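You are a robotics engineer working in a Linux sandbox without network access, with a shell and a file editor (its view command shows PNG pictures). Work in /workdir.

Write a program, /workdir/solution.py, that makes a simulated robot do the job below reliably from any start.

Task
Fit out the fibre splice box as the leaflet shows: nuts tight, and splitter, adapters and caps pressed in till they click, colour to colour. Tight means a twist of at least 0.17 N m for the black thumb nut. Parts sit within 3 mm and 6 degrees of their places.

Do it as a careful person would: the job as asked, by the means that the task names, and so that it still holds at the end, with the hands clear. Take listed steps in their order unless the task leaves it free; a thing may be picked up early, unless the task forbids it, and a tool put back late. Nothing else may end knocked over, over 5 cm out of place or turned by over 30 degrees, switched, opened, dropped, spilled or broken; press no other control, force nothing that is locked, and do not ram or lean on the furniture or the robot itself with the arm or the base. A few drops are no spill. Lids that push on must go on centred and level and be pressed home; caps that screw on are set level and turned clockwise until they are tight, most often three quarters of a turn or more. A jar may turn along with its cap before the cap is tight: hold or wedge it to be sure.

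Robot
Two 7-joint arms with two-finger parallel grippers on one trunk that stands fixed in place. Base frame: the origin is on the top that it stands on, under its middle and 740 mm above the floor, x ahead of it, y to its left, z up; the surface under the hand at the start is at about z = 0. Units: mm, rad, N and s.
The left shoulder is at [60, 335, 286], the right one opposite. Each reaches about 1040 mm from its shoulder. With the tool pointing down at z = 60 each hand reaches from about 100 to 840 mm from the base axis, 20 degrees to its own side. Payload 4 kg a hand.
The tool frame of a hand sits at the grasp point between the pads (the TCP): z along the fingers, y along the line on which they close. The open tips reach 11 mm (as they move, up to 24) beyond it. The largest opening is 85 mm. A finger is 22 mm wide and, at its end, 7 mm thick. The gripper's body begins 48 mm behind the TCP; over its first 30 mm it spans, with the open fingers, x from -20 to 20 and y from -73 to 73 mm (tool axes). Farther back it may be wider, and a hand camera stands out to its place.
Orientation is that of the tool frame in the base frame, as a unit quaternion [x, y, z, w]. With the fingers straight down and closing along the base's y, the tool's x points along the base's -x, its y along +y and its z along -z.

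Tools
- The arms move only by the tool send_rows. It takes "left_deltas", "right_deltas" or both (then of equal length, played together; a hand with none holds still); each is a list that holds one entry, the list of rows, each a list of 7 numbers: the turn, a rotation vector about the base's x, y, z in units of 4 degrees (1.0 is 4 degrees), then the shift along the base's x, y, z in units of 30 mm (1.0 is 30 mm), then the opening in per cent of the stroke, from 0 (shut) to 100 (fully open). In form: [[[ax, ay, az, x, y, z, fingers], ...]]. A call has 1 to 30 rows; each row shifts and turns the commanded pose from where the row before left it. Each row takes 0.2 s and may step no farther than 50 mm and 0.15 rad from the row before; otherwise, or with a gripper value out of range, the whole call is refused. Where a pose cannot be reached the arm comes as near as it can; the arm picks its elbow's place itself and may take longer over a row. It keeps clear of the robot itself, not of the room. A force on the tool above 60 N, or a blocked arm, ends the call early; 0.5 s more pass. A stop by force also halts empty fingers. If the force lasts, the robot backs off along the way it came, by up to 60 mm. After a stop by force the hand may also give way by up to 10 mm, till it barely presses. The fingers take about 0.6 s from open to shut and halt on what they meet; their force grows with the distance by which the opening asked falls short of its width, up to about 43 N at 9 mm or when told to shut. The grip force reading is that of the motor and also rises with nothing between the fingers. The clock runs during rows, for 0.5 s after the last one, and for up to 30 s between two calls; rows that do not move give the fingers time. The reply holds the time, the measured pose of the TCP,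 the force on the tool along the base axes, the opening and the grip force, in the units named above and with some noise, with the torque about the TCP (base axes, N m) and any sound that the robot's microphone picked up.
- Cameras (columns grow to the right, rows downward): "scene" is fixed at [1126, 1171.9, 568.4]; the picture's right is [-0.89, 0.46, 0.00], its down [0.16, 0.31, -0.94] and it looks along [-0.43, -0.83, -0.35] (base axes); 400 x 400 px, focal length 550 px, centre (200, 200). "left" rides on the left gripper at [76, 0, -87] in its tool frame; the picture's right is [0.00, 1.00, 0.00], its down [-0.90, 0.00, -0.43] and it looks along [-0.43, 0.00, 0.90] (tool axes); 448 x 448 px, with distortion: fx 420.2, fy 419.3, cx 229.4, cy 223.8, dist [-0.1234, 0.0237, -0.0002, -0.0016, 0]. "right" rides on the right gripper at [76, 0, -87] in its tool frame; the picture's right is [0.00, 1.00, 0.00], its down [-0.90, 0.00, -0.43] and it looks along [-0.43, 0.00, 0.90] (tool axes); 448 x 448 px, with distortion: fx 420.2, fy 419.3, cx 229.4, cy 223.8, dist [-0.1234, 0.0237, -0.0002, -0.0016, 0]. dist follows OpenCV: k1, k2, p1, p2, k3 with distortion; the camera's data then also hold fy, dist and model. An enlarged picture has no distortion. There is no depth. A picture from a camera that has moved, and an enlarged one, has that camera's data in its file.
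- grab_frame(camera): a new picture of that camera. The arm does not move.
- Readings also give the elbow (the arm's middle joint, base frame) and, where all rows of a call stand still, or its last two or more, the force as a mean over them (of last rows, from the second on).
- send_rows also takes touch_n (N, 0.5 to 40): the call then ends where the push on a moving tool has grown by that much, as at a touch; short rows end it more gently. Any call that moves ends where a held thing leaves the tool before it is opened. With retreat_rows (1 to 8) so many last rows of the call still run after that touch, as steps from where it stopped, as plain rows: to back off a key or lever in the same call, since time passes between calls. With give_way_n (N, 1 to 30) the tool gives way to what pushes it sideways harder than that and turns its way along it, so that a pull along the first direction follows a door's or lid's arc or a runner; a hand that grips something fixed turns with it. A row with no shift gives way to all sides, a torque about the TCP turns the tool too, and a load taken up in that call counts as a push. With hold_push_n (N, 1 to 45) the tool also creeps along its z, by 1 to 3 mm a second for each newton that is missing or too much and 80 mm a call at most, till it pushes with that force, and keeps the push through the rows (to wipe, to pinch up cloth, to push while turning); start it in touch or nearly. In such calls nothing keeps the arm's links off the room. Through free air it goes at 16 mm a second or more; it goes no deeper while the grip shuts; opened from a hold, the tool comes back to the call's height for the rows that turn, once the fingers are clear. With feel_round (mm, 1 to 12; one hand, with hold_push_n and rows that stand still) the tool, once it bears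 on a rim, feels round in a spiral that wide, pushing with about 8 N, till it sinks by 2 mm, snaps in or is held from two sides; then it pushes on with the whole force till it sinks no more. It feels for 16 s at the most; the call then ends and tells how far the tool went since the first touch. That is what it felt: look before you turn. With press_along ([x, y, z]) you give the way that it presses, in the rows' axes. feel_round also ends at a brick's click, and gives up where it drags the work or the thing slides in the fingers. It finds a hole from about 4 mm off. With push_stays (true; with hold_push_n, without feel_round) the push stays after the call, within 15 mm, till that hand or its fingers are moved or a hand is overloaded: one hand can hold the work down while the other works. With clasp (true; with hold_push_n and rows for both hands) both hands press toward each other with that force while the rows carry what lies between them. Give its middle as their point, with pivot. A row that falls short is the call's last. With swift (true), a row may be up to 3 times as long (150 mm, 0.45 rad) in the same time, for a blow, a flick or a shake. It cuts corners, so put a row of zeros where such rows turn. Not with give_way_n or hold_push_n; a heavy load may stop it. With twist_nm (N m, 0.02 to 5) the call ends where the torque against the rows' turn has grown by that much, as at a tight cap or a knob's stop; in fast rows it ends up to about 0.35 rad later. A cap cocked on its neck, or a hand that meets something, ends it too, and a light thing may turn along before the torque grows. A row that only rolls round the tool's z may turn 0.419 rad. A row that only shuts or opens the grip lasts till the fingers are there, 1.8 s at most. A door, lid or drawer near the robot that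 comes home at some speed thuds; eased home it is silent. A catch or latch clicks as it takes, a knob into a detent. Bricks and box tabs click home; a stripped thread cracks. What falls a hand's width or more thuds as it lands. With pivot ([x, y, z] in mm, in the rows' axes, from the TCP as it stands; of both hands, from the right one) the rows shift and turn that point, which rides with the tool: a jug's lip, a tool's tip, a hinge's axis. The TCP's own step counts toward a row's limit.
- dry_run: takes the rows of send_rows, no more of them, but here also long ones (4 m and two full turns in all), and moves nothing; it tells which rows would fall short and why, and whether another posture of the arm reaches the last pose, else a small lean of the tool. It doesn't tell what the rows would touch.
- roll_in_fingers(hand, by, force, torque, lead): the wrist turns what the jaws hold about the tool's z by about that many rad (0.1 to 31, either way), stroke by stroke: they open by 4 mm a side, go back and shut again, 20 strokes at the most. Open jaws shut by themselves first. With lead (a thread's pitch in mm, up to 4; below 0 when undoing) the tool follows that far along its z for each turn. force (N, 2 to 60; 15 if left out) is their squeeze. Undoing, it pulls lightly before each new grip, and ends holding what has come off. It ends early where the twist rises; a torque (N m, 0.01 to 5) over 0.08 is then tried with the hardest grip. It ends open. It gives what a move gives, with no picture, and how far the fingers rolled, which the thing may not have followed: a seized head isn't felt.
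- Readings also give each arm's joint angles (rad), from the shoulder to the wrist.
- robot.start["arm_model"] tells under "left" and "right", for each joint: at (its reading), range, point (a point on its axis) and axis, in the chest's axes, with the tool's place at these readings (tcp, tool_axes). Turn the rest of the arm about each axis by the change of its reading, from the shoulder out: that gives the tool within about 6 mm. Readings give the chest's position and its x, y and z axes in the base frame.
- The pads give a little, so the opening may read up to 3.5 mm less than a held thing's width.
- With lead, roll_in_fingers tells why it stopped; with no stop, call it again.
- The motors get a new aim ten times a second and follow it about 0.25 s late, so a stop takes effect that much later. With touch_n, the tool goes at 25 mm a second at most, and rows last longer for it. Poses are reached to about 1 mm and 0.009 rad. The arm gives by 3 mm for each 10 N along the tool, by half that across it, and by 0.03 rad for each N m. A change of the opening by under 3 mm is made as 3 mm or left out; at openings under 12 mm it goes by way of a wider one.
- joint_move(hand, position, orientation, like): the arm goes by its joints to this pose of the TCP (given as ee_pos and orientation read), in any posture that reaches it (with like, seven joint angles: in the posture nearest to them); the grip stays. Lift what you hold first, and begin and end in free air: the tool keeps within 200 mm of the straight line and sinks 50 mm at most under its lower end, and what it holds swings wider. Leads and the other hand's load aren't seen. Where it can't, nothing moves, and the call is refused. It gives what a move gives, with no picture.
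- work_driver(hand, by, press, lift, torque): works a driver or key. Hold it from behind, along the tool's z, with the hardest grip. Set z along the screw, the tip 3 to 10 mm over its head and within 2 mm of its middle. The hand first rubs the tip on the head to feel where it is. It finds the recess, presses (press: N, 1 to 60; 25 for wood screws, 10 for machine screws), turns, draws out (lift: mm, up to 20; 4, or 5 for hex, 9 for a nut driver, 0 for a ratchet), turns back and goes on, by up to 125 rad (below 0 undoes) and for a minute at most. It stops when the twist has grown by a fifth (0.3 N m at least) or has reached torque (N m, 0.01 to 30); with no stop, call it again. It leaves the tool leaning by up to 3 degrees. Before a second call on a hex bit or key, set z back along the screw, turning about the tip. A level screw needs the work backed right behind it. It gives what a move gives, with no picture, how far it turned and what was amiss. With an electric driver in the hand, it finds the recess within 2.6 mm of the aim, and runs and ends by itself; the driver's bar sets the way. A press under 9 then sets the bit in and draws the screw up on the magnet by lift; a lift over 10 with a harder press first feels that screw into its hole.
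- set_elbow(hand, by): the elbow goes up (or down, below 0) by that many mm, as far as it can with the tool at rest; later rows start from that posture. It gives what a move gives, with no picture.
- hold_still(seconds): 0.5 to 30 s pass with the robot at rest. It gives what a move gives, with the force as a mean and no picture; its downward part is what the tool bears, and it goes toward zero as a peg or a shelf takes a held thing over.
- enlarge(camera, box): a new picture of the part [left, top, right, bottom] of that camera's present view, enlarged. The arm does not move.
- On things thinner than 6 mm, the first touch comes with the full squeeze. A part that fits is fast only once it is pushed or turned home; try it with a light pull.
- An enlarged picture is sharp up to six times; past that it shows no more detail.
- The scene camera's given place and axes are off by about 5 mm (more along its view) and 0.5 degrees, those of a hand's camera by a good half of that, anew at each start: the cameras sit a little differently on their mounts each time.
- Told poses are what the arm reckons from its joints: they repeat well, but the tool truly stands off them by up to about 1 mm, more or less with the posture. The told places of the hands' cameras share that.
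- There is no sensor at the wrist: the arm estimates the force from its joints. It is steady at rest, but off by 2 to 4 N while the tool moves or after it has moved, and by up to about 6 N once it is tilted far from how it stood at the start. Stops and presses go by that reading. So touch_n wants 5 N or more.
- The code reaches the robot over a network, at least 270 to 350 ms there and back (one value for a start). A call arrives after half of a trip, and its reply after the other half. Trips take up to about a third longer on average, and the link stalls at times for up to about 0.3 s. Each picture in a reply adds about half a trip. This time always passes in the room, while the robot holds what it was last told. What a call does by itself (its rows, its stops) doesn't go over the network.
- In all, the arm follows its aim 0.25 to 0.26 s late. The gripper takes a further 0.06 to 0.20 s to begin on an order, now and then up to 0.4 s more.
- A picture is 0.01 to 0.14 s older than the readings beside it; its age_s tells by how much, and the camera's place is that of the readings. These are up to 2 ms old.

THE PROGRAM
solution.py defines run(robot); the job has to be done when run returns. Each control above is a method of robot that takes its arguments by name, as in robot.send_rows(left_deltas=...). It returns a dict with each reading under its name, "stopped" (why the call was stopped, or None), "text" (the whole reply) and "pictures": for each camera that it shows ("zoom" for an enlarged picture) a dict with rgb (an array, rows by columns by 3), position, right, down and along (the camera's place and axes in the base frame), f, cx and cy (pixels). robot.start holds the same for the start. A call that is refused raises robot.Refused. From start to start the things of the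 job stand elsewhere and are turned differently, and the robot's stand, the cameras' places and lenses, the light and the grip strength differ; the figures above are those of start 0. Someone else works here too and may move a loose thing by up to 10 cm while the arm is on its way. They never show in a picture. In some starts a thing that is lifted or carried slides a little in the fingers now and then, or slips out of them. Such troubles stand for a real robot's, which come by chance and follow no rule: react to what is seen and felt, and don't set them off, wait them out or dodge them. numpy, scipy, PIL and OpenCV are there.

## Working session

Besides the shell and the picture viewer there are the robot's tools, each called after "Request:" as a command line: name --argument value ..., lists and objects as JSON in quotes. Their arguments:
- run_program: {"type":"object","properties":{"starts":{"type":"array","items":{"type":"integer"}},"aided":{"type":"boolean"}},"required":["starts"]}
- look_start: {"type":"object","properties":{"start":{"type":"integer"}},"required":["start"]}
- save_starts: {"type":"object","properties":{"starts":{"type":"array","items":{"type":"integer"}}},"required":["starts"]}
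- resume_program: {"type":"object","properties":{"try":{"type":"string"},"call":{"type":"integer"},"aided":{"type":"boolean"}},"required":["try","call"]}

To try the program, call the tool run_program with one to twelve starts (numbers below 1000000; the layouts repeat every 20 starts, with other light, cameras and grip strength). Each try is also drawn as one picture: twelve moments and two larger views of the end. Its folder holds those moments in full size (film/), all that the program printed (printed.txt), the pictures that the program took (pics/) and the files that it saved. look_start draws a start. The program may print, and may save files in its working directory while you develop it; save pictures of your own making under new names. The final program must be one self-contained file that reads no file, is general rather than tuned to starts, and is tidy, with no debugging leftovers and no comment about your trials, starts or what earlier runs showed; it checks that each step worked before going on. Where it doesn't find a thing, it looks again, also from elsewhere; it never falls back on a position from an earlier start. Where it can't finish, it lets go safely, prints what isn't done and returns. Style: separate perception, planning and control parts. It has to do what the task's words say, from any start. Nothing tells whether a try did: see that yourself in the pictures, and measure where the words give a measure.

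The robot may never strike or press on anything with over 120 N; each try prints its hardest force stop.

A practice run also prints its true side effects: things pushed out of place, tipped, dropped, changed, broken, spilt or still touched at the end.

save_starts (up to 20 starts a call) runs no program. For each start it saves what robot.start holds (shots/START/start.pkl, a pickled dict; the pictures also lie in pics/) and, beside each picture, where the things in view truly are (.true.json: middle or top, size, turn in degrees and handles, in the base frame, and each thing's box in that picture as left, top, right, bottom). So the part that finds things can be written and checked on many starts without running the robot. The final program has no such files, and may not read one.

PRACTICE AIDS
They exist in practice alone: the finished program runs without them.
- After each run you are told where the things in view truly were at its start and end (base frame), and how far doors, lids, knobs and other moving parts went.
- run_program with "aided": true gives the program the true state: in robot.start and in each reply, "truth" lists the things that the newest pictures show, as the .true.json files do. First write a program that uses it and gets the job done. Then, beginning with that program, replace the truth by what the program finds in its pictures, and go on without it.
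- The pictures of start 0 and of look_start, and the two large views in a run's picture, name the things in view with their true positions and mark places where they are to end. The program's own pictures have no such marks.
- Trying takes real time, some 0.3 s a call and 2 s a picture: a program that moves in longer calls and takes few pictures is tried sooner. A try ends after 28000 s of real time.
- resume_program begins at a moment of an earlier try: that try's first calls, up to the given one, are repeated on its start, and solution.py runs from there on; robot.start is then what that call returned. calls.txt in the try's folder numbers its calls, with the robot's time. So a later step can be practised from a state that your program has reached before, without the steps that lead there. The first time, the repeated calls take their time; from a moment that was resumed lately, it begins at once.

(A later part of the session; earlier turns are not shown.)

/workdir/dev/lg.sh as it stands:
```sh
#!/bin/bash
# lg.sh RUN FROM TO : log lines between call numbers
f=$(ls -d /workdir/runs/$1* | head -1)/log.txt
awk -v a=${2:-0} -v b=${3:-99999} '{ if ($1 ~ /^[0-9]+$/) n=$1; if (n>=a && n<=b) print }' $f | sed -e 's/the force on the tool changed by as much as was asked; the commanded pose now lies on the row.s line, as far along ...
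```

Request:
run_program --starts '[40,42,44,45,49,50,53,54,56,57,58,59]' --aided true

```text
start 40: the program ran to its end; ended at 1353 s after 681 calls; force stops 0; side effects: none; picture: runs/020_start40/film.png
truly, at the start (base frame, mm): splice box base middle [490.0, -20.0, 35.0], turned 90.0 degrees; cable grommet middle [373.0, 197.0, 13.0], turned 169.0 degrees; cable grommet middle [431.0, 420.0, 13.0], turned 7.0 degrees; slack fibre drum middle [653.0, -170.0, 13.0], turned -154.0 degrees; blue splice cassette middle [517.0, -301.0, 6.0], turned 111.0 degrees; orange splice cassette middle [343.0, -122.0, 6.0], turned 99.0 degrees; green splice cassette middle [626.0, -324.0, 6.0], turned 85.0 degrees; cassette cover middle [360.0, -374.0, 9.0], turned -25.0 degrees; blue bulkhead adapter middle [622.0, 415.0, 12.0], turned 14.0 degrees; blue sealing cap middle [506.0, 360.0, 9.0], turned -39.0 degrees; green bulkhead adapter middle [686.0, 60.0, 12.0], turned 21.0 degrees; green sealing cap middle [433.0, 307.0, 9.0], turned -123.0 degrees; red bulkhead adapter middle [628.0, 73.0, 12.0], turned -105.0 degrees; red sealing cap middle [630.0, -44.0, 9.0], turned -126.0 degrees; yellow bulkhead adapter middle [336.0, 95.0, 12.0], turned -22.0 degrees; yellow sealing cap middle [600.0, 240.0, 9.0], turned 81.0 degrees
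truly, at the end (base frame, mm): splice box base middle [490.0, -20.0, 35.0], turned 90.0 degrees; cable grommet middle [510.0, -148.0, 19.0], turned 90.0 degrees; cable grommet middle [510.0, 108.0, 19.0], turned 90.0 degrees; slack fibre drum middle [501.0, -79.0, 19.0], turned 155.0 degrees; blue splice cassette middle [438.0, -19.0, 26.0], turned 90.0 degrees; orange splice cassette middle [438.0, -20.0, 38.0], turned 90.0 degrees; green splice cassette middle [438.0, -19.0, 50.0], turned 90.0 degrees; cassette cover middle [438.0, -19.0, 65.0], turned 90.0 degrees; blue bulkhead adapter middle [554.0, -92.0, 32.0], turned -147.0 degrees; blue sealing cap middle [554.0, -92.0, 47.0], turned -26.0 degrees; green bulkhead adapter middle [554.0, -44.0, 32.0], turned -151.0 degrees; green sealing cap middle [554.0, -44.0, 47.0], turned -102.0 degrees; red bulkhead adapter middle [554.0, 4.0, 32.0], turned -150.0 degrees; red sealing cap middle [554.0, 4.0, 47.0], turned -156.0 degrees; yellow bulkhead adapter middle [554.0, 52.0, 32.0], turned -150.0 degrees; yellow sealing cap middle [554.0, 52.0, 47.0], turned 119.0 degrees
681 The splice box is fitted out.

start 42: the program did not end by itself; ended at 38327 s after 21523 calls; force stops 0; side effects: none; picture: runs/020_start42/film.png
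truly, at the start (base frame, mm): splice box base middle [403.0, -78.0, 35.0], turned 45.0 degrees; cable grommet middle [563.0, 141.0, 13.0], turned -137.0 degrees; cable grommet middle [487.0, 174.0, 13.0], turned -153.0 degrees; slack fibre drum middle [440.0, -276.0, 13.0], turned 100.0 degrees; blue splice cassette middle [265.0, -302.0, 6.0], turned 43.0 degrees; orange splice cassette middle [180.0, -244.0, 6.0], turned 46.0 degrees; green splice cassette middle [339.0, -368.0, 6.0], turned 48.0 degrees; cassette cover middle [13.0, -138.0, 9.0], turned 47.0 degrees; blue bulkhead adapter middle [334.0, 68.0, 12.0], turned -33.0 degrees; blue sealing cap middle [611.0, -81.0, 9.0], turned 153.0 degrees; green bulkhead adapter middle [580.0, -127.0, 12.0], turned 179.0 degrees; green sealing cap middle [290.0, 13.0, 9.0], turned 161.0 degrees; red bulkhead adapter middle [215.0, -28.0, 12.0], turned -157.0 degrees; red sealing cap middle [423.0, 154.0, 9.0], turned 100.0 degrees; yellow bulkhead adapter middle [498.0, -187.0, 12.0], turned 160.0 degrees; yellow sealing cap middle [645.0, 280.0, 9.0], turned -65.0 degrees
truly, at the end (base frame, mm): splice box base middle [403.0, -77.0, 35.0], turned 45.0 degrees; cable grommet middle [563.0, 141.0, 13.0], turned -137.0 degrees; cable grommet middle [487.0, 174.0, 13.0], turned -153.0 degrees; slack fibre drum middle [440.0, -276.0, 13.0], turned 100.0 degrees; blue splice cassette middle [368.0, -40.0, 26.0], turned 45.0 degrees; orange splice cassette middle [367.0, -41.0, 38.0], turned -135.0 degrees; green splice cassette middle [368.0, -40.0, 50.0], turned 45.0 degrees; cassette cover middle [367.0, -41.0, 65.0], turned 45.0 degrees; blue bulkhead adapter middle [334.0, 68.0, 12.0], turned -33.0 degrees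; blue sealing cap middle [611.0, -81.0, 9.0], turned 153.0 degrees; green bulkhead adapter middle [580.0, -127.0, 12.0], turned 179.0 degrees; green sealing cap middle [290.0, 13.0, 9.0], turned 161.0 degrees; red sealing cap middle [423.0, 154.0, 9.0], turned 100.0 degrees; yellow bulkhead adapter middle [498.0, -187.0, 12.0], turned 160.0 degrees; yellow sealing cap middle [645.0, 280.0, 9.0], turned -65.0 degrees; splitter module middle [665.0, 167.0, 7.0], turned 4.0 degrees

start 44: the program ran to its end; ended at 1503 s after 772 calls; force stops 0; side effects: none; picture: runs/020_start44/film.png
truly, at the start (base frame, mm): splice box base middle [512.0, -18.0, 35.0], turned 91.0 degrees; cable grommet middle [600.0, 281.0, 13.0], turned -8.0 degrees; cable grommet middle [426.0, 354.0, 13.0], turned -17.0 degrees; slack fibre drum middle [329.0, -23.0, 13.0], turned 55.0 degrees; blue splice cassette middle [543.0, -273.0, 6.0], turned 83.0 degrees; orange splice cassette middle [438.0, -270.0, 6.0], turned 100.0 degrees; green splice cassette middle [636.0, -265.0, 6.0], turned 93.0 degrees; cassette cover middle [256.0, -309.0, 9.0], turned -177.0 degrees; blue bulkhead adapter middle [689.0, 321.0, 12.0], turned 116.0 degrees; blue sealing cap middle [666.0, 424.0, 9.0], turned 162.0 degrees; green bulkhead adapter middle [453.0, 298.0, 12.0], turned 110.0 degrees; green sealing cap middle [424.0, 418.0, 9.0], turned 7.0 degrees; red bulkhead adapter middle [531.0, 345.0, 12.0], turned -160.0 degrees; red sealing cap middle [450.0, 232.0, 9.0], turned 102.0 degrees; yellow bulkhead adapter middle [591.0, 349.0, 12.0], turned -2.0 degrees; yellow sealing cap middle [531.0, 151.0, 9.0], turned 66.0 degrees
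truly, at the end (base frame, mm): splice box base middle [512.0, -18.0, 35.0], turned 91.0 degrees; cable grommet middle [533.0, -146.0, 19.0], turned 91.0 degrees; cable grommet middle [531.0, 110.0, 19.0], turned -90.0 degrees; slack fibre drum middle [524.0, -78.0, 19.0], turned -1.0 degrees; blue splice cassette middle [461.0, -18.0, 26.0], turned 91.0 degrees; orange splice cassette middle [460.0, -18.0, 38.0], turned 90.0 degrees; green splice cassette middle [459.0, -18.0, 50.0], turned 91.0 degrees; cassette cover middle [460.0, -19.0, 65.0], turned 91.0 degrees; blue bulkhead adapter middle [576.0, -90.0, 32.0], turned -150.0 degrees; blue sealing cap middle [576.0, -90.0, 47.0], turned 171.0 degrees; green bulkhead adapter middle [576.0, -42.0, 32.0], turned -151.0 degrees; green sealing cap middle [576.0, -42.0, 47.0], turned 16.0 degrees; red bulkhead adapter middle [575.0, 6.0, 32.0], turned -147.0 degrees; red sealing cap middle [575.0, 6.0, 47.0], turned 112.0 degrees; yellow bulkhead adapter middle [575.0, 54.0, 31.0], turned -147.0 degrees; yellow sealing cap middle [575.0, 54.0, 47.0], turned 118.0 degrees
499 Trying again: the yellow adapter cannot be taken hold of.
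525 Trying again: the yellow adapter cannot be taken hold of.
772 The splice box is fitted out.

start 45: the program did not end by itself; ended at 36711 s after 20173 calls; force stops 0; side effects: none; picture: runs/020_start45/film.png
truly, at the start (base frame, mm): splice box base middle [505.0, 59.0, 35.0], turned 90.0 degrees; cable grommet middle [362.0, 415.0, 13.0], turned 57.0 degrees; cable grommet middle [461.0, 385.0, 13.0], turned -9.0 degrees; slack fibre drum middle [650.0, 128.0, 13.0], turned -98.0 degrees; blue splice cassette middle [548.0, -209.0, 6.0], turned 86.0 degrees; orange splice cassette middle [428.0, -162.0, 6.0], turned 88.0 degrees; green splice cassette middle [643.0, -210.0, 6.0], turned 76.0 degrees; cassette cover middle [352.0, -74.0, 9.0], turned -91.0 degrees; blue bulkhead adapter middle [329.0, 215.0, 12.0], turned -55.0 degrees; blue sealing cap middle [385.0, 371.0, 9.0], turned 35.0 degrees; green bulkhead adapter middle [435.0, 519.0, 12.0], turned -134.0 degrees; green sealing cap middle [436.0, 468.0, 9.0], turned -138.0 degrees; red bulkhead adapter middle [260.0, 282.0, 12.0], turned 61.0 degrees; red sealing cap middle [672.0, 277.0, 9.0], turned -19.0 degrees; yellow bulkhead adapter middle [553.0, 310.0, 12.0], turned -162.0 degrees; yellow sealing cap middle [643.0, 0.0, 9.0], turned 64.0 degrees
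truly, at the end (base frame, mm): splice box base middle [504.0, 59.0, 35.0], turned 90.0 degrees; cable grommet middle [362.0, 415.0, 13.0], turned 57.0 degrees; cable grommet middle [461.0, 385.0, 13.0], turned -9.0 degrees; slack fibre drum middle [650.0, 128.0, 13.0], turned -98.0 degrees; blue splice cassette middle [452.0, 60.0, 26.0], turned 90.0 degrees; orange splice cassette middle [452.0, 60.0, 38.0], turned 90.0 degrees; green splice cassette middle [452.0, 60.0, 50.0], turned 90.0 degrees; cassette cover middle [452.0, 59.0, 65.0], turned -90.0 degrees; blue bulkhead adapter middle [329.0, 215.0, 12.0], turned -55.0 degrees; blue sealing cap middle [385.0, 371.0, 9.0], turned 35.0 degrees; green bulkhead adapter middle [435.0, 519.0, 12.0], turned -134.0 degrees; green sealing cap middle [436.0, 468.0, 9.0], turned -138.0 degrees; red sealing cap middle [672.0, 277.0, 9.0], turned -19.0 degrees; yellow bulkhead adapter middle [553.0, 310.0, 12.0], turned -162.0 degrees; yellow sealing cap middle [643.0, 0.0, 9.0], turned 64.0 degrees; splitter module middle [347.0, 89.0, 7.0], turned -73.0 degrees

start 49: the program ran to its end; ended at 1337 s after 667 calls; force stops 0; side effects: none; picture: runs/020_start49/film.png
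truly, at the start (base frame, mm): splice box base middle [410.0, 42.0, 35.0], turned -95.0 degrees; cable grommet middle [643.0, 358.0, 13.0], turned 125.0 degrees; cable grommet middle [501.0, 305.0, 13.0], turned -145.0 degrees; slack fibre drum middle [557.0, -92.0, 13.0], turned -6.0 degrees; blue splice cassette middle [541.0, -222.0, 6.0], turned -98.0 degrees; orange splice cassette middle [447.0, -232.0, 6.0], turned 99.0 degrees; green splice cassette middle [632.0, -233.0, 6.0], turned 91.0 degrees; cassette cover middle [353.0, -251.0, 9.0], turned -82.0 degrees; blue bulkhead adapter middle [528.0, 462.0, 12.0], turned 80.0 degrees; blue sealing cap middle [540.0, 376.0, 9.0], turned -66.0 degrees; green bulkhead adapter middle [567.0, 44.0, 12.0], turned 143.0 degrees; green sealing cap middle [350.0, 364.0, 9.0], turned 100.0 degrees; red bulkhead adapter middle [336.0, 258.0, 12.0], turned 20.0 degrees; red sealing cap middle [674.0, 208.0, 9.0], turned 28.0 degrees; yellow bulkhead adapter middle [403.0, 342.0, 12.0], turned -149.0 degrees; yellow sealing cap middle [394.0, 424.0, 9.0], turned 103.0 degrees
truly, at the end (base frame, mm): splice box base middle [410.0, 42.0, 35.0], turned -95.0 degrees; cable grommet middle [379.0, -83.0, 19.0], turned 85.0 degrees; cable grommet middle [402.0, 172.0, 19.0], turned -96.0 degrees; slack fibre drum middle [403.0, 103.0, 19.0], turned -47.0 degrees; blue splice cassette middle [462.0, 39.0, 26.0], turned -95.0 degrees; orange splice cassette middle [462.0, 39.0, 38.0], turned 84.0 degrees; green splice cassette middle [462.0, 38.0, 50.0], turned 85.0 degrees; cassette cover middle [462.0, 38.0, 65.0], turned -95.0 degrees; blue bulkhead adapter middle [353.0, 120.0, 32.0], turned -123.0 degrees; blue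 sealing cap middle [353.0, 120.0, 47.0], turned -38.0 degrees; green bulkhead adapter middle [348.0, 72.0, 32.0], turned -122.0 degrees; green sealing cap middle [348.0, 72.0, 47.0], turned 79.0 degrees; red bulkhead adapter middle [344.0, 24.0, 32.0], turned -125.0 degrees; red sealing cap middle [344.0, 24.0, 47.0], turned 30.0 degrees; yellow bulkhead adapter middle [340.0, -24.0, 32.0], turned -139.0 degrees; yellow sealing cap middle [340.0, -24.0, 47.0], turned 111.0 degrees
667 The splice box is fitted out.

start 50: the program ran to its end; ended at 1436 s after 719 calls; force stops 0; side effects: none; picture: runs/020_start50/film.png
truly, at the start (base frame, mm): splice box base middle [554.0, -3.0, 35.0], turned 83.0 degrees; cable grommet middle [370.0, 231.0, 13.0], turned 89.0 degrees; cable grommet middle [198.0, 236.0, 13.0], turned -40.0 degrees; slack fibre drum middle [376.0, -129.0, 13.0], turned 41.0 degrees; blue splice cassette middle [551.0, -251.0, 6.0], turned 91.0 degrees; orange splice cassette middle [408.0, -234.0, 6.0], turned -17.0 degrees; green splice cassette middle [626.0, -274.0, 6.0], turned 89.0 degrees; cassette cover middle [414.0, -366.0, 9.0], turned -157.0 degrees; blue bulkhead adapter middle [253.0, 381.0, 12.0], turned 129.0 degrees; blue sealing cap middle [656.0, 325.0, 9.0], turned 1.0 degrees; green bulkhead adapter middle [583.0, 254.0, 12.0], turned 155.0 degrees; green sealing cap middle [336.0, 118.0, 9.0], turned 124.0 degrees; red bulkhead adapter middle [655.0, 258.0, 12.0], turned -110.0 degrees; red sealing cap middle [603.0, 343.0, 9.0], turned -14.0 degrees; yellow bulkhead adapter middle [582.0, 406.0, 12.0], turned 142.0 degrees; yellow sealing cap middle [460.0, 255.0, 9.0], turned 130.0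 degrees
truly, at the end (base frame, mm): splice box base middle [554.0, -4.0, 35.0], turned 83.0 degrees; cable grommet middle [558.0, -133.0, 19.0], turned 83.0 degrees; cable grommet middle [588.0, 121.0, 19.0], turned 83.0 degrees; slack fibre drum middle [558.0, -64.0, 19.0], turned -7.0 degrees; blue splice cassette middle [502.0, 3.0, 26.0], turned 83.0 degrees; orange splice cassette middle [503.0, 3.0, 38.0], turned 83.0 degrees; green splice cassette middle [502.0, 3.0, 50.0], turned 83.0 degrees; cassette cover middle [503.0, 3.0, 65.0], turned -97.0 degrees; blue sealing cap middle [609.0, -82.0, 47.0], turned 22.0 degrees; green bulkhead adapter middle [614.0, -35.0, 32.0], turned -156.0 degrees; green sealing cap middle [614.0, -35.0, 47.0], turned 91.0 degrees; red bulkhead adapter middle [620.0, 13.0, 32.0], turned -140.0 degrees; red sealing cap middle [620.0, 13.0, 47.0], turned 8.0 degrees; yellow bulkhead adapter middle [625.0, 61.0, 32.0], turned 116.0 degrees; yellow sealing cap middle [626.0, 61.0, 47.0], turned 138.0 degrees; splitter module middle [570.0, 35.0, 16.0], turned 83.0 degrees
719 The splice box is fitted out.

start 53: the program ran to its end; ended at 1372 s after 680 calls; force stops 0; side effects: none; picture: runs/020_start53/film.png
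truly, at the start (base frame, mm): splice box base middle [509.0, 73.0, 35.0], turned 90.0 degrees; cable grommet middle [294.0, 345.0, 13.0], turned -63.0 degrees; cable grommet middle [612.0, 365.0, 13.0], turned 162.0 degrees; slack fibre drum middle [660.0, 76.0, 13.0], turned 35.0 degrees; blue splice cassette middle [555.0, -201.0, 6.0], turned 85.0 degrees; orange splice cassette middle [460.0, -221.0, 6.0], turned 100.0 degrees; green splice cassette middle [645.0, -212.0, 6.0], turned 89.0 degrees; cassette cover middle [352.0, -150.0, 9.0], turned 83.0 degrees; blue bulkhead adapter middle [650.0, 165.0, 12.0], turned -46.0 degrees; blue sealing cap middle [292.0, 421.0, 9.0], turned -72.0 degrees; green bulkhead adapter middle [588.0, 429.0, 12.0], turned 59.0 degrees; green sealing cap middle [466.0, 380.0, 9.0], turned 173.0 degrees; red bulkhead adapter middle [403.0, 361.0, 12.0], turned 36.0 degrees; red sealing cap middle [503.0, 337.0, 9.0], turned 14.0 degrees; yellow bulkhead adapter middle [370.0, 3.0, 12.0], turned 160.0 degrees; yellow sealing cap middle [569.0, 364.0, 9.0], turned -68.0 degrees
truly, at the end (base frame, mm): splice box base middle [508.0, 73.0, 35.0], turned 90.0 degrees; cable grommet middle [530.0, 201.0, 19.0], turned -90.0 degrees; cable grommet middle [528.0, -56.0, 19.0], turned -90.0 degrees; slack fibre drum middle [520.0, 12.0, 19.0], turned 140.0 degrees; blue splice cassette middle [456.0, 73.0, 26.0], turned 90.0 degrees; orange splice cassette middle [457.0, 74.0, 38.0], turned 90.0 degrees; green splice cassette middle [456.0, 73.0, 50.0], turned 90.0 degrees; cassette cover middle [457.0, 73.0, 65.0], turned 90.0 degrees; blue bulkhead adapter middle [572.0, 0.0, 32.0], turned -151.0 degrees; blue sealing cap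 middle [572.0, 0.0, 47.0], turned -125.0 degrees; green bulkhead adapter middle [572.0, 48.0, 32.0], turned -147.0 degrees; green sealing cap middle [572.0, 48.0, 47.0], turned 163.0 degrees; red bulkhead adapter middle [573.0, 96.0, 32.0], turned -134.0 degrees; red sealing cap middle [573.0, 96.0, 48.0], turned 7.0 degrees; yellow bulkhead adapter middle [573.0, 144.0, 32.0], turned 119.0 degrees; yellow sealing cap middle [573.0, 144.0, 47.0], turned -48.0 degrees
680 The splice box is fitted out.

start 54: the program ran to its end; ended at 1333 s after 669 calls; force stops 0; side effects: none; picture: runs/020_start54/film.png
truly, at the start (base frame, mm): splice box base middle [489.0, -42.0, 35.0], turned 96.0 degrees; cable grommet middle [291.0, 177.0, 13.0], turned 169.0 degrees; cable grommet middle [416.0, 279.0, 13.0], turned -140.0 degrees; slack fibre drum middle [650.0, -6.0, 13.0], turned -131.0 degrees; blue splice cassette middle [547.0, -275.0, 6.0], turned 90.0 degrees; orange splice cassette middle [426.0, -296.0, 6.0], turned 95.0 degrees; green splice cassette middle [629.0, -317.0, 6.0], turned 85.0 degrees; cassette cover middle [268.0, -322.0, 9.0], turned 3.0 degrees; blue bulkhead adapter middle [339.0, 106.0, 12.0], turned -45.0 degrees; blue sealing cap middle [516.0, 371.0, 9.0], turned -101.0 degrees; green bulkhead adapter middle [650.0, 127.0, 12.0], turned 29.0 degrees; green sealing cap middle [324.0, 312.0, 9.0], turned 20.0 degrees; red bulkhead adapter middle [399.0, 334.0, 12.0], turned 139.0 degrees; red sealing cap middle [580.0, 126.0, 9.0], turned 72.0 degrees; yellow bulkhead adapter middle [311.0, -76.0, 12.0], turned -101.0 degrees; yellow sealing cap middle [357.0, 182.0, 9.0], turned -121.0 degrees
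truly, at the end (base frame, mm): splice box base middle [489.0, -42.0, 35.0], turned 96.0 degrees; cable grommet middle [496.0, 88.0, 19.0], turned -84.0 degrees; slack fibre drum middle [507.0, -100.0, 19.0], turned -174.0 degrees; blue splice cassette middle [438.0, -47.0, 26.0], turned 96.0 degrees; orange splice cassette middle [438.0, -46.0, 38.0], turned 96.0 degrees; green splice cassette middle [438.0, -47.0, 50.0], turned 96.0 degrees; cassette cover middle [438.0, -46.0, 65.0], turned 96.0 degrees; blue bulkhead adapter middle [560.0, -107.0, 32.0], turned -158.0 degrees; blue sealing cap middle [560.0, -107.0, 47.0], turned -77.0 degrees; green bulkhead adapter middle [555.0, -59.0, 32.0], turned -144.0 degrees; green sealing cap middle [555.0, -59.0, 47.0], turned 3.0 degrees; red bulkhead adapter middle [551.0, -11.0, 32.0], turned -141.0 degrees; red sealing cap middle [551.0, -11.0, 47.0], turned 102.0 degrees; yellow bulkhead adapter middle [546.0, 36.0, 32.0], turned -144.0 degrees; yellow sealing cap middle [546.0, 36.0, 47.0], turned -122.0 degrees; splitter module middle [497.0, -1.0, 16.0], turned 96.0 degrees
669 The splice box is fitted out.

start 56: the program ran to its end; ended at 1172 s after 558 calls; force stops 0; side effects: none; picture: runs/020_start56/film.png
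truly, at the start (base frame, mm): splice box base middle [471.0, -32.0, 35.0], turned 91.0 degrees; cable grommet middle [597.0, 253.0, 13.0], turned -3.0 degrees; cable grommet middle [323.0, 182.0, 13.0], turned -116.0 degrees; slack fibre drum middle [657.0, -103.0, 13.0], turned 7.0 degrees; blue splice cassette middle [546.0, -257.0, 6.0], turned 87.0 degrees; orange splice cassette middle [432.0, -271.0, 6.0], turned 73.0 degrees; green splice cassette middle [625.0, -227.0, 6.0], turned 88.0 degrees; cassette cover middle [284.0, -345.0, 9.0], turned 105.0 degrees; blue bulkhead adapter middle [610.0, 85.0, 12.0], turned -65.0 degrees; blue sealing cap middle [613.0, -23.0, 9.0], turned 45.0 degrees; green bulkhead adapter middle [345.0, 195.0, 12.0], turned 96.0 degrees; green sealing cap middle [403.0, 252.0, 9.0], turned 171.0 degrees; red bulkhead adapter middle [320.0, 59.0, 12.0], turned 23.0 degrees; red sealing cap middle [421.0, 351.0, 9.0], turned 125.0 degrees; yellow bulkhead adapter middle [596.0, 414.0, 12.0], turned -95.0 degrees; yellow sealing cap middle [326.0, 107.0, 9.0], turned 79.0 degrees
truly, at the end (base frame, mm): splice box base middle [470.0, -32.0, 35.0], turned 91.0 degrees; cable grommet middle [490.0, 280.0, 13.0], turned 1.0 degrees; cable grommet middle [494.0, -160.0, 19.0], turned 92.0 degrees; slack fibre drum middle [484.0, -91.0, 19.0], turned -33.0 degrees; blue splice cassette middle [418.0, -32.0, 26.0], turned 92.0 degrees; orange splice cassette middle [419.0, -32.0, 38.0], turned 91.0 degrees; green splice cassette middle [419.0, -34.0, 50.0], turned 92.0 degrees; cassette cover middle [419.0, -32.0, 65.0], turned 92.0 degrees; blue bulkhead adapter middle [610.0, 85.0, 12.0], turned -65.0 degrees; blue sealing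 cap middle [613.0, -23.0, 9.0], turned 45.0 degrees; green bulkhead adapter middle [358.0, 196.0, 12.0], turned -179.0 degrees; green sealing cap middle [403.0, 252.0, 9.0], turned 171.0 degrees; red bulkhead adapter middle [320.0, 59.0, 12.0], turned 23.0 degrees; red sealing cap middle [421.0, 351.0, 9.0], turned 125.0 degrees; yellow bulkhead adapter middle [596.0, 414.0, 12.0], turned -95.0 degrees; yellow sealing cap middle [326.0, 107.0, 9.0], turned 79.0 degrees
192 Trying again: the thumb nut left the fingers.
373 Trying again: the grommet left the fingers.
440 Trying again: the grommet does not go in.
474 Trying again: the grommet cannot be taken hold of.
487 Trying again: the grommet is not where it was.
500 Trying again: the grommet cannot be taken hold of.
541 Trying again: the grommet is not where it was.
554 Trying again: the grommet is not where it was.
558 Not done: grommet, grommet, blue adapter, green adapter, red adapter, yellow adapter, blue cap, green cap, red cap, yellow cap

start 57: the program ran to its end; ended at 1520 s after 793 calls; force stops 0; side effects: none; picture: runs/020_start57/film.png
truly, at the start (base frame, mm): splice box base middle [490.0, -20.0, 35.0], turned 90.0 degrees; cable grommet middle [578.0, 368.0, 13.0], turned -30.0 degrees; cable grommet middle [273.0, 229.0, 13.0], turned 159.0 degrees; slack fibre drum middle [636.0, -92.0, 13.0], turned -33.0 degrees; blue splice cassette middle [556.0, -273.0, 6.0], turned 87.0 degrees; orange splice cassette middle [454.0, -267.0, 6.0], turned 94.0 degrees; green splice cassette middle [657.0, -314.0, 6.0], turned 85.0 degrees; cassette cover middle [323.0, -361.0, 9.0], turned -156.0 degrees; blue bulkhead adapter middle [393.0, 283.0, 12.0], turned -86.0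 degrees; blue sealing cap middle [653.0, 273.0, 9.0], turned 108.0 degrees; green bulkhead adapter middle [637.0, -11.0, 12.0], turned -1.0 degrees; green sealing cap middle [474.0, 230.0, 9.0], turned 142.0 degrees; red bulkhead adapter middle [656.0, 75.0, 12.0], turned -163.0 degrees; red sealing cap middle [352.0, 110.0, 9.0], turned 85.0 degrees; yellow bulkhead adapter middle [655.0, 177.0, 12.0], turned 54.0 degrees; yellow sealing cap middle [643.0, 30.0, 9.0], turned 89.0 degrees
truly, at the end (base frame, mm): splice box base middle [490.0, -20.0, 35.0], turned 90.0 degrees; cable grommet middle [510.0, -148.0, 19.0], turned -90.0 degrees; cable grommet middle [510.0, 108.0, 19.0], turned -88.0 degrees; slack fibre drum middle [502.0, -80.0, 19.0], turned 73.0 degrees; blue splice cassette middle [438.0, -19.0, 26.0], turned 90.0 degrees; orange splice cassette middle [438.0, -19.0, 38.0], turned 90.0 degrees; green splice cassette middle [438.0, -19.0, 50.0], turned 90.0 degrees; cassette cover middle [438.0, -19.0, 65.0], turned -90.0 degrees; blue bulkhead adapter middle [554.0, -92.0, 32.0], turned -150.0 degrees; blue sealing cap middle [554.0, -92.0, 47.0], turned 125.0 degrees; green bulkhead adapter middle [554.0, -44.0, 32.0], turned -149.0 degrees; green sealing cap middle [554.0, -44.0, 47.0], turned 162.0 degrees; red bulkhead adapter middle [554.0, 4.0, 32.0], turned -150.0 degrees; red sealing cap middle [554.0, 4.0, 47.0], turned 96.0 degrees; yellow bulkhead adapter middle [554.0, 52.0, 32.0], turned -147.0 degrees; yellow sealing cap middle [554.0, 52.0, 47.0], turned 91.0 degrees
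369 Trying again: the grommet did not come between the fingers.
793 The splice box is fitted out.

start 58: the program ran to its end; ended at 1691 s after 892 calls; force stops 0; side effects: none; picture: runs/020_start58/film.png
truly, at the start (base frame, mm): splice box base middle [477.0, -83.0, 35.0], turned 82.0 degrees; cable grommet middle [359.0, 349.0, 13.0], turned 29.0 degrees; cable grommet middle [547.0, 238.0, 13.0], turned -37.0 degrees; slack fibre drum middle [670.0, -200.0, 13.0], turned -95.0 degrees; blue splice cassette middle [541.0, -331.0, 6.0], turned 92.0 degrees; orange splice cassette middle [441.0, -356.0, 6.0], turned 96.0 degrees; green splice cassette middle [622.0, -348.0, 6.0], turned 91.0 degrees; cassette cover middle [234.0, -343.0, 9.0], turned -171.0 degrees; blue bulkhead adapter middle [326.0, 94.0, 12.0], turned -163.0 degrees; blue sealing cap middle [337.0, 247.0, 9.0], turned -75.0 degrees; green bulkhead adapter middle [629.0, -56.0, 12.0], turned 23.0 degrees; green sealing cap middle [593.0, 271.0, 9.0], turned -153.0 degrees; red bulkhead adapter middle [318.0, -68.0, 12.0], turned -24.0 degrees; red sealing cap middle [330.0, 171.0, 9.0], turned 131.0 degrees; yellow bulkhead adapter middle [657.0, -126.0, 12.0], turned -44.0 degrees; yellow sealing cap middle [614.0, 182.0, 9.0], turned -3.0 degrees
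truly, at the end (base frame, mm): splice box base middle [477.0, -83.0, 35.0], turned 82.0 degrees; cable grommet middle [515.0, 41.0, 19.0], turned 82.0 degrees; cable grommet middle [479.0, -213.0, 19.0], turned 82.0 degrees; slack fibre drum middle [480.0, -144.0, 19.0], turned -142.0 degrees; blue splice cassette middle [426.0, -75.0, 26.0], turned 82.0 degrees; orange splice cassette middle [426.0, -75.0, 38.0], turned 82.0 degrees; green splice cassette middle [426.0, -76.0, 50.0], turned 82.0 degrees; cassette cover middle [427.0, -76.0, 65.0], turned -98.0 degrees; blue bulkhead adapter middle [530.0, -163.0, 32.0], turned 127.0 degrees; blue sealing cap middle [530.0, -163.0, 47.0], turned 178.0 degrees; green bulkhead adapter middle [537.0, -116.0, 32.0], turned -124.0 degrees; green sealing cap middle [537.0, -116.0, 47.0], turned -68.0 degrees; red bulkhead adapter middle [544.0, -68.0, 32.0], turned -157.0 degrees; red sealing cap middle [544.0, -68.0, 47.0], turned 93.0 degrees; yellow bulkhead adapter middle [551.0, -21.0, 32.0], turned 141.0 degrees; yellow sealing cap middle [551.0, -21.0, 47.0], turned 13.0 degrees
159 Trying again: the cover did not come between the fingers.
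504 Trying again: the green adapter has slid in the fingers.
562 Trying again: the green adapter left the fingers.
664 Trying again: the red adapter has slid in the fingers.
892 The splice box is fitted out.

start 59: the program ran to its end; ended at 1288 s after 605 calls; force stops 0; side effects: sb blue adapter on the floor; picture: runs/020_start59/film.png
truly, at the start (base frame, mm): splice box base middle [403.0, -78.0, 35.0], turned 45.0 degrees; cable grommet middle [780.0, 17.0, 13.0], turned 149.0 degrees; cable grommet middle [766.0, 189.0, 13.0], turned -104.0 degrees; slack fibre drum middle [457.0, -239.0, 13.0], turned 25.0 degrees; blue splice cassette middle [272.0, -301.0, 6.0], turned 41.0 degrees; orange splice cassette middle [172.0, -230.0, 6.0], turned 79.0 degrees; green splice cassette middle [308.0, -393.0, 6.0], turned 56.0 degrees; cassette cover middle [68.0, -128.0, 9.0], turned -114.0 degrees; blue bulkhead adapter middle [279.0, 7.0, 12.0], turned -147.0 degrees; blue sealing cap middle [669.0, 227.0, 9.0], turned 127.0 degrees; green bulkhead adapter middle [733.0, 73.0, 12.0], turned 110.0 degrees; green sealing cap middle [603.0, -119.0, 9.0], turned -103.0 degrees; red bulkhead adapter middle [634.0, 62.0, 12.0], turned 146.0 degrees; red sealing cap middle [596.0, 109.0, 9.0], turned -132.0 degrees; yellow bulkhead adapter middle [220.0, -53.0, 12.0], turned -45.0 degrees; yellow sealing cap middle [344.0, 86.0, 9.0], turned 12.0 degrees
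truly, at the end (base frame, mm): splice box base middle [402.0, -77.0, 35.0], turned 45.0 degrees; cable grommet middle [326.0, -182.0, 19.0], turned 45.0 degrees; cable grommet middle [507.0, -1.0, 19.0], turned -135.0 degrees; slack fibre drum middle [369.0, -129.0, 19.0], turned 82.0 degrees; blue splice cassette middle [366.0, -40.0, 26.0], turned 45.0 degrees; orange splice cassette middle [365.0, -41.0, 38.0], turned 45.0 degrees; green splice cassette middle [366.0, -40.0, 50.0], turned 45.0 degrees; cassette cover middle [366.0, -40.0, 65.0], turned -135.0 degrees; blue bulkhead adapter middle [589.0, -714.0, -728.0], turned 154.0 degrees; blue sealing cap middle [669.0, 227.0, 9.0], turned 127.0 degrees; green bulkhead adapter middle [733.0, 73.0, 12.0], turned 110.0 degrees; green sealing cap middle [603.0, -119.0, 9.0], turned -103.0 degrees; red bulkhead adapter middle [634.0, 62.0, 12.0], turned 146.0 degrees; red sealing cap middle [596.0, 109.0, 9.0], turned -132.0 degrees; yellow sealing cap middle [344.0, 86.0, 9.0], turned 12.0 degrees; splitter module middle [439.0, -57.0, 16.0], turned 45.0 degrees
292 Trying again: the splitter has slid in the fingers.
436 Trying again: the blue adapter left the fingers.
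465 Trying again: the blue adapter left the fingers.
489 Trying again: the blue adapter was not found.
523 Trying again: the blue adapter was not found.
545 Trying again: the blue adapter was not found.
579 Trying again: the blue adapter was not found.
601 Trying again: the blue adapter was not found.
605 Not done: blue adapter, green adapter, red adapter, yellow adapter, blue cap, green cap, red cap, yellow cap
```

```bash
cd /workdir; for r in 42 45; do grep -n "##" runs/020_start$r/log.txt | head; done; W=420 dev/lg.sh 020_start42 185 225 | head -90
```

```text
86:##   DONE blue cassette 162
125:##   DONE orange cassette 210
160:##   DONE green cassette 247
193:##   DONE cover 282
236:##   DONE thumb nut 501
86:##   DONE blue cassette 166
121:##   DONE orange cassette 202
156:##   DONE green cassette 237
189:##   DONE cover 267
185 297s l 1  [528.7, 200.4, 26.7] F [-0.9, -0.7, -1.2] gap 23.9 31.9
      err [-0.2 -0.2 -0.3] [0.3 0.  0. ]
     fit fit_held 186 [ 0.1 -0.2  0.2] [-0.  -0.1 -0. ] support 0.90 
   held 186 [ 0.1 -0.2 -0.2] [ 0.1  0.  -2.1] moved 0.3 0.1 (529.0,200.4,7.4 y2.6 z[-0.  0.  1.]) []
187 299s l 4  [529.1, 201.2, 81.2] F [-0.5, -0.4, -0.4] gap 23.9 32.2
      err [ 0.2  0.6 -0.8] [0.1 0.  0. ]
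189 303s l 13  [320.1, -86.7, 124.7] F [1.3, 0.3, 0.1] gap 23.9 31.2
      err [-0.5 -0.1 -0.3] [-0.2 -0.2 -0.4]
     fit fit_held 190 [-0.2  0.2 -0.4] [ 0.3  0.1 -0. ] support 0.96 
   held 190 [0.3 0.1 0.4] [ 0.  -0.3  2.1] moved 0.5 0.3 (320.3,-86.8,105.0 y57.4 z[-0. -0.  1.]) []
     fit measure_box 191 [-0.3 -0.   0.3] [0. 0. 0.] support 0.93 
192 305s l 2  [320.0, -86.6, 99.6] F [1.0, 0.0, 0.9] gap 23.9 31.2
      err [-0.3 -0.3 -0.4] [ 0.1 -0.   0.2]
193 307s l 10 {'touch_n': 8} [320.7, -86.0, 93.8] F [0.2, 0.1, 1.5] gap 23.9 31.9 stopped in row 6: TOUCH
      err [ 0.4  0.3 10. ] [ 0.2 -0.2  0. ]
194 370s l roll_in_fingers {'by': 15, 'force': 30, 'torque': 0.22, 'lead': 1.1} [320.2, -86.0, 91.6] F [0.8, -2.5, -1.4] gap 36.9 0.1 fingers rolled: 14.992 strokes: 6
195 371s l 2  [320.1, -86.2, 90.5] F [1.1, -1.4, -0.6] gap 36.9 0.0
      err [-0.1 -0.2 -0.3] [0. 0. 0.]
196 431s l roll_in_fingers {'by': 15, 'force': 30, 'torque': 0.22, 'lead': 1.1} [320.6, -86.3, 88.5] F [0.3, 1.2, -2.3] gap 35.6 0.1 fingers rolled: 13.614 strokes: 5
197 432s l 2  [320.6, -86.3, 88.6] F [0.3, 1.1, -2.5] gap 35.6 0.0
      err [0.  0.  0.1] [ 0.1 -0.1 -0. ]
198 485s l roll_in_fingers {'by': 15, 'force': 30, 'torque': 0.22, 'lead': 1.1} [320.6, -86.3, 87.7] F [1.4, 1.0, -2.1] gap 36.3 0.1 fingers rolled: 8.744 strokes: 5 stopped: the twist at the wrist rose to the torque asked for
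199 486s l 2  [320.8, -86.1, 86.7] F [2.3, 0.9, -2.7] gap 36.3 0.0
      err [ 0.2  0.2 -0.3] [0. 0. 0.]
200 498s l roll_in_fingers {'by': 0.5, 'force': 30, 'torque': 0.3, 'lead': 1.1} [320.8, -86.1, 86.7] F [0.7, -0.6, -0.5] gap 36.3 0.1 fingers rolled: 0.017 strokes: 2 stopped: the twist at the wrist rose to the torque asked for
201 499s l 2  [320.7, -86.1, 86.7] F [0.8, -0.6, -0.5] gap 36.3 0.1
      err [-0.1  0.  -0.3] [0. 0. 0.]
203 501s l 5  [320.8, -86.7, 172.7] F [1.2, -0.1, -1.2] gap 36.3 0.1
      err [-0.4  0.3  0.7] [0. 0. 0.]
     fit measure_box 204 [ 0.3 -0.1  0.4] [-0. -0. -0.] support 0.96 
     fit is_on_seat 204 [-0.1  0.2 -0.1] [0.1 0.  0. ] support 0.77 like 0.89
##   DONE thumb nut 501
206 507s l 18  [469.7, 479.9, 319.5] F [1.0, 1.5, -1.4] gap 36.3 0.1
      err [-0.3 -0.1 -0.5] [-0.1  0.2 -0.2]
209 512s r 15  [731.7, -25.5, 111.3] F [-1.1, 1.1, -2.1] gap 85.2 0.1
      err [-0.1 -0.  -0.6] [-0.4 -0.  -0.2]
212 514s r 4  [670.1, 7.2, 111.7] F [-0.1, 0.6, 0.3] gap 85.2 0.0
      err [ 0.3  0.2 -0.2] [0.1 0.2 0.1]
   recognise [210, 213] thumb nut [709.6   7.6   7. ] thumb nut (709.7,8.2,6.7 y-2.0 z[-0.  0.  1.])
215 520s r 15  [469.3, -481.3, 320.0] F [-0.2, 2.5, -0.8] gap 85.2 0.2
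      err [-0.7 -1.3  0. ] [-0.2  0.  -0.3]
218 524s l 15  [730.9, 41.3, 111.5] F [0.4, 0.7, -1.0] gap 85.2 0.0
      err [-0.8 -0.1 -0.2] [ 0.1 -0.1 -0.2]
221 527s l 4  [670.1, 8.4, 111.4] F [0.6, 1.6, -1.4] gap 85.2 0.1
      err [ 0.2 -0.2 -0.2] [ 0.1 -0.1 -0.2]
   recognise [219, 222] thumb nut [709.7   8.2   6.7] thumb nut (709.2,7.7,7.3 y-1.2 z[-0.  0.  1.])
225 530s l 4  [702.3, 19.5, 77.7] F [2.4, -0.4, -1.6] gap 38.4 0.0
      err [-0.7  0.4 -0.1] [ 0.  -0.1 -0.2]
```

```bash
cd /workdir && W=300 dev/lg.sh 020_start42 226 256 | grep -v "  err" | head -50; tail -4 runs/020_start42/log.txt; echo;  W=300 dev/lg.sh 020_start45 175 215 | grep -v "  err" | head -50
```

```text
226 531s l 2  [704.6, 15.6, 55.4] F [-0.4, 0.4, -0.1] gap 38.4 0.1
227 534s l 8 {'touch_n': 8} [707.9, 11.6, 28.6] F [1.3, 0.1, -1.4] gap 38.4 0.0
228 535s l 1  [707.9, 11.6, 28.8] F [1.3, 0.2, -1.0] gap 24.5 31.8
     fit fit_held 229 [-0.2 -0.  -0. ] [0.2 0.1 0. ] support 0.82 
   held 229 [-0.  -0.8  0. ] [-0.  -0.2 -0. ] moved 0.8 0.2 (709.9,8.2,7.2 y-1.2 z[ 0. -0.  1.]) []
230 537s l 4  [707.8, 11.3, 83.4] F [-0.5, 1.0, 0.6] gap 24.5 31.2
232 541s l 9  [408.3, 5.6, 125.4] F [3.1, 0.4, -1.9] gap 24.5 31.9
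     fit fit_held 233 [ 0.   0.1 -0.4] [ 0.  -0.2 -0.3] support 0.86 
   held 233 [-0.1 -0.1  0.4] [ 0.   0.1 -1.8] moved 0.5 0.3 (412.0,3.9,103.4 y31.9 z[-0.  0.  1.]) []
     fit measure_box 234 [-0.2  0.5  0.1] [-0. -0. -0.] support 0.99 
235 543s l 2  [407.3, 6.0, 101.4] F [3.4, 0.5, -0.8] gap 24.5 31.7
236 545s l 10 {'touch_n': 8} [407.7, 6.4, 96.0] F [1.3, 0.3, 0.4] gap 24.5 31.3 stopped in row 6: TOUCH
237 609s l roll_in_fingers {'by': 15, 'force': 30, 'torque': 0.22, 'lead': 1.1} [406.5, 9.4, 103.1] F [-1.1, -0.1, 0.4] gap 0.0 26.0 fingers rolled: 12.758 strokes: 5 stopped: the grip shut on nothing
238 610s l 2  [406.4, 9.3, 102.8] F [-4.8, 4.7, 20.6] gap 0.0 22.0
239 629s l roll_in_fingers {'by': 15, 'force': 30, 'torque': 0.22, 'lead': 1.1} [403.1, 11.8, 102.4] F [1.2, 0.4, -1.0] gap 0.0 26.0 fingers rolled: 1.047 strokes: 1 stopped: the grip shut on nothing
240 630s l 2  [403.1, 11.8, 102.1] F [-2.7, 4.4, 16.6] gap 0.0 26.1
241 632s l roll_in_fingers {'by': 15, 'force': 30, 'torque': 0.22, 'lead': 1.1} [401.9, 13.1, 102.1] F [0.8, 0.6, -1.9] gap 0.0 25.5 fingers rolled: 0.0 strokes: 0 stopped: the jaws are shut, and hold nothing
242 634s l 2  [401.8, 13.1, 101.9] F [-3.1, 4.8, 15.7] gap 0.0 25.7
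243 636s l roll_in_fingers {'by': 15, 'force': 30, 'torque': 0.22, 'lead': 1.1} [400.5, 14.6, 101.8] F [0.3, 0.1, -2.0] gap 0.0 25.4 fingers rolled: 0.0 strokes: 0 stopped: the jaws are shut, and hold nothing
244 637s l 2  [400.5, 14.7, 101.6] F [-4.0, 4.5, 15.7] gap 0.0 26.0
245 639s l roll_in_fingers {'by': 15, 'force': 30, 'torque': 0.22, 'lead': 1.1} [398.7, 16.5, 101.4] F [-0.2, -0.3, -1.1] gap 0.0 25.3 fingers rolled: 0.0 strokes: 0 stopped: the jaws are shut, and hold nothing
246 641s l 2  [398.8, 16.6, 101.2] F [-3.5, 3.5, 14.5] gap 0.0 21.7
247 643s l roll_in_fingers {'by': 15, 'force': 30, 'torque': 0.22, 'lead': 1.1} [397.7, 17.5, 101.1] F [-0.6, -0.6, -1.9] gap 0.0 25.4 fingers rolled: 0.0 strokes: 0 stopped: the jaws are shut, and hold nothing
248 644s l 2  [397.7, 17.6, 100.7] F [-4.3, 3.7, 13.4] gap 0.0 21.9
249 666s l roll_in_fingers {'by': 15, 'force': 30, 'torque': 0.22, 'lead': 1.1} [396.0, 18.9, 100.8] F [-0.1, -0.3, 1.5] gap 0.0 25.5 fingers rolled: 3.316 strokes: 2 stopped: the grip shut on nothing
250 667s l 2  [395.9, 19.0, 100.5] F [-4.7, 3.5, 17.0] gap 0.0 25.7
251 670s l roll_in_fingers {'by': 15, 'force': 30, 'torque': 0.22, 'lead': 1.1} [394.6, 20.4, 100.5] F [-0.9, -0.3, 0.1] gap 0.0 25.6 fingers rolled: 0.0 strokes: 0 stopped: the jaws are shut, and hold nothing
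252 671s l 2  [394.5, 20.4, 100.2] F [-4.2, 3.9, 15.8] gap 0.0 25.6
253 673s l roll_in_fingers {'by': 15, 'force': 30, 'torque': 0.22, 'lead': 1.1} [393.4, 21.3, 100.3] F [0.3, -0.2, -1.2] gap 0.0 26.2 fingers rolled: 0.0 strokes: 0 stopped: the jaws are shut, and hold nothing
254 674s l 2  [393.4, 21.4, 100.1] F [-3.3, 3.8, 14.8] gap 0.0 25.9
255 677s l roll_in_fingers {'by': 15, 'force': 30, 'torque': 0.22, 'lead': 1.1} [392.6, 22.3, 100.3] F [0.9, 0.4, -0.7] gap 0.0 26.0 fingers rolled: 0.0 strokes: 0 stopped: the jaws are shut, and hold nothing
256 678s l 2  [392.3, 22.6, 99.9] F [-3.6, 5.2, 15.4] gap 0.0 26.7
21521 38323s l roll_in_fingers {'by': 15, 'force': 30, 'torque': 0.22, 'lead': 1.1} [390.7, 24.7, 92.6] F [0.7, -2.0, -4.1] gap 0.0 25.8 fingers rolled: 0.0 strokes: 0 stopped: the jaws are shut, and hold nothing
21522 38324s l 2  [390.7, 24.7, 92.6] F [0.8, -2.1, -4.3] gap 0.0 25.6
      err [0. 0. 0.] [0. 0. 0.]
21523 38326s l roll_in_fingers {'by': 15, 'force': 30, 'torque': 0.22, 'lead': 1.1} [390.7, 24.7, 92.6] F [0.5, -2.0, -4.3] gap 0.0 25.9 fingers rolled: 0.0 strokes: 0 stopped: the jaws are shut, and hold nothing

175 279s l 4  [331.9, 248.8, 112.1] F [1.9, 3.7, -0.7] gap 85.2 0.1
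   recognise [173, 176] thumb nut [326.3 288.2   7. ] thumb nut (327.0,288.5,7.2 y-0.4 z[ 0. -0.  1.])
179 282s l 4  [339.7, 285.2, 78.0] F [-0.6, 0.5, 0.5] gap 38.1 0.0
180 284s l 2  [335.7, 286.0, 56.1] F [0.5, 1.8, -0.6] gap 38.1 0.0
181 286s l 8 {'touch_n': 8} [331.1, 287.3, 28.5] F [-0.1, 1.0, 0.1] gap 38.1 0.1
182 288s l 1  [331.2, 287.3, 28.6] F [-0.1, 1.1, 0.4] gap 23.6 35.9
     fit fit_held 183 [ 0.3 -0.1  0.1] [-0.   0.2 -0.1] support 0.94 
   held 183 [ 0.3  0.  -0.1] [-0.1 -0.2  0.1] moved 0.4 0.2 (327.3,288.4,7.3 y-0.5 z[ 0.01 -0.    1.  ]) []
184 290s l 4  [331.1, 287.4, 83.6] F [-0.5, 2.1, 0.5] gap 23.6 36.6
186 294s l 12  [456.2, -6.7, 125.3] F [-0.2, 3.3, 1.0] gap 23.6 35.6
     fit fit_held 187 [0.1 0.1 0. ] [0.  0.1 0. ] support 0.94 
   held 187 [ 0.  -0.1 -0. ] [-0.  -0.1 -0. ] moved 0.1 0.1 (453.5,-4.0,104.0 y-29.7 z[-0.  0.  1.]) []
     fit measure_box 188 [-1.6 -0.6  0.1] [-0.   0.  -0.1] support 0.87 
189 296s l 2  [454.1, -7.5, 101.4] F [1.4, 1.9, 0.1] gap 23.6 35.6
190 298s l 10 {'touch_n': 8} [454.6, -7.8, 95.6] F [1.0, 0.7, 2.7] gap 23.6 36.0 stopped in row 6: TOUCH
191 361s l roll_in_fingers {'by': 15, 'force': 30, 'torque': 0.22, 'lead': 1.1} [454.4, -7.9, 97.1] F [0.3, 2.4, 1.4] gap 35.2 0.1 fingers rolled: 14.992 strokes: 6
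192 363s l 2  [454.4, -7.8, 92.5] F [0.7, 1.3, 2.7] gap 35.2 0.1
193 434s l roll_in_fingers {'by': 15, 'force': 30, 'torque': 0.22, 'lead': 1.1} [455.4, -8.1, 101.1] F [0.6, 1.8, 2.2] gap 0.0 28.9 fingers rolled: 10.507 strokes: 5 stopped: the grip shut on nothing
194 435s l 2  [455.5, -8.0, 100.7] F [-4.4, 6.9, 20.9] gap 0.0 28.8
195 438s l roll_in_fingers {'by': 15, 'force': 30, 'torque': 0.22, 'lead': 1.1} [453.9, -5.9, 101.0] F [0.3, 0.9, 1.5] gap 0.0 28.6 fingers rolled: 0.0 strokes: 0 stopped: the jaws are shut, and hold nothing
196 439s l 2  [454.0, -5.9, 100.7] F [-4.9, 5.8, 19.2] gap 0.0 28.6
197 441s l roll_in_fingers {'by': 15, 'force': 30, 'torque': 0.22, 'lead': 1.1} [452.1, -4.0, 100.9] F [1.1, 1.0, 0.3] gap 0.0 29.4 fingers rolled: 0.0 strokes: 0 stopped: the jaws are shut, and hold nothing
198 443s l 2  [452.1, -4.0, 100.6] F [-2.9, 5.2, 18.0] gap 0.0 28.7
199 445s l roll_in_fingers {'by': 15, 'force': 30, 'torque': 0.22, 'lead': 1.1} [450.1, -2.4, 100.8] F [0.6, 1.7, 1.9] gap 0.0 28.9 fingers rolled: 0.0 strokes: 0 stopped: the jaws are shut, and hold nothing
200 446s l 2  [450.2, -2.6, 100.8] F [-3.2, 5.3, 19.4] gap 0.0 29.2
201 449s l roll_in_fingers {'by': 15, 'force': 30, 'torque': 0.22, 'lead': 1.1} [449.2, -0.7, 100.3] F [1.8, 0.6, 1.7] gap 0.0 28.9 fingers rolled: 0.0 strokes: 0 stopped: the jaws are shut, and hold nothing
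202 450s l 2  [449.3, -0.7, 100.0] F [-2.2, 5.2, 19.5] gap 0.0 28.9
203 471s l roll_in_fingers {'by': 15, 'force': 30, 'torque': 0.22, 'lead': 1.1} [447.3, 1.4, 101.0] F [1.0, 2.6, -0.1] gap 0.0 28.2 fingers rolled: 2.618 strokes: 2 stopped: the grip shut on nothing
204 472s l 2  [447.5, 1.1, 100.4] F [-3.4, 5.6, 17.4] gap 0.0 28.8
205 475s l roll_in_fingers {'by': 15, 'force': 30, 'torque': 0.22, 'lead': 1.1} [445.9, 2.3, 100.8] F [0.5, 2.1, 1.1] gap 0.0 28.4 fingers rolled: 0.0 strokes: 0 stopped: the jaws are shut, and hold nothing
206 476s l 2  [446.0, 2.2, 100.6] F [-4.6, 7.0, 20.6] gap 0.0 25.6
207 478s l roll_in_fingers {'by': 15, 'force': 30, 'torque': 0.22, 'lead': 1.1} [444.1, 3.7, 101.2] F [0.4, 1.5, 2.4] gap 0.0 28.8 fingers rolled: 0.0 strokes: 0 stopped: the jaws are shut, and hold nothing
208 480s l 2  [444.1, 3.8, 100.9] F [-5.2, 7.2, 22.7] gap 0.0 25.8
209 482s l roll_in_fingers {'by': 15, 'force': 30, 'torque': 0.22, 'lead': 1.1} [442.4, 5.9, 100.9] F [-0.3, 1.0, 1.2] gap 0.0 28.5 fingers rolled: 0.0 strokes: 0 stopped: the jaws are shut, and hold nothing
210 483s l 2  [442.3, 6.0, 100.7] F [-5.2, 6.2, 20.6] gap 0.0 26.3
211 486s l roll_in_fingers {'by': 15, 'force': 30, 'torque': 0.22, 'lead': 1.1} [440.6, 7.3, 100.9] F [1.5, 1.2, 1.8] gap 0.0 29.5 fingers rolled: 0.0 strokes: 0 stopped: the jaws are shut, and hold nothing
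212 487s l 2  [440.5, 7.3, 100.7] F [-3.7, 6.0, 21.4] gap 0.0 26.0
213 489s l roll_in_fingers {'by': 15, 'force': 30, 'torque': 0.22, 'lead': 1.1} [439.1, 8.6, 100.9] F [1.1, 0.9, 1.8] gap 0.0 28.8 fingers rolled: 0.0 strokes: 0 stopped: the jaws are shut, and hold nothing
214 491s l 2  [439.0, 8.6, 100.7] F [-4.2, 5.5, 21.3] gap 0.0 25.6
215 493s l roll_in_fingers {'by': 15, 'force': 30, 'torque': 0.22, 'lead': 1.1} [437.1, 10.5, 99.6] F [0.2, 2.3, 0.1] gap 0.0 29.2 fingers rolled: 0.0 strokes: 0 stopped: the jaws are shut, and hold nothing
```

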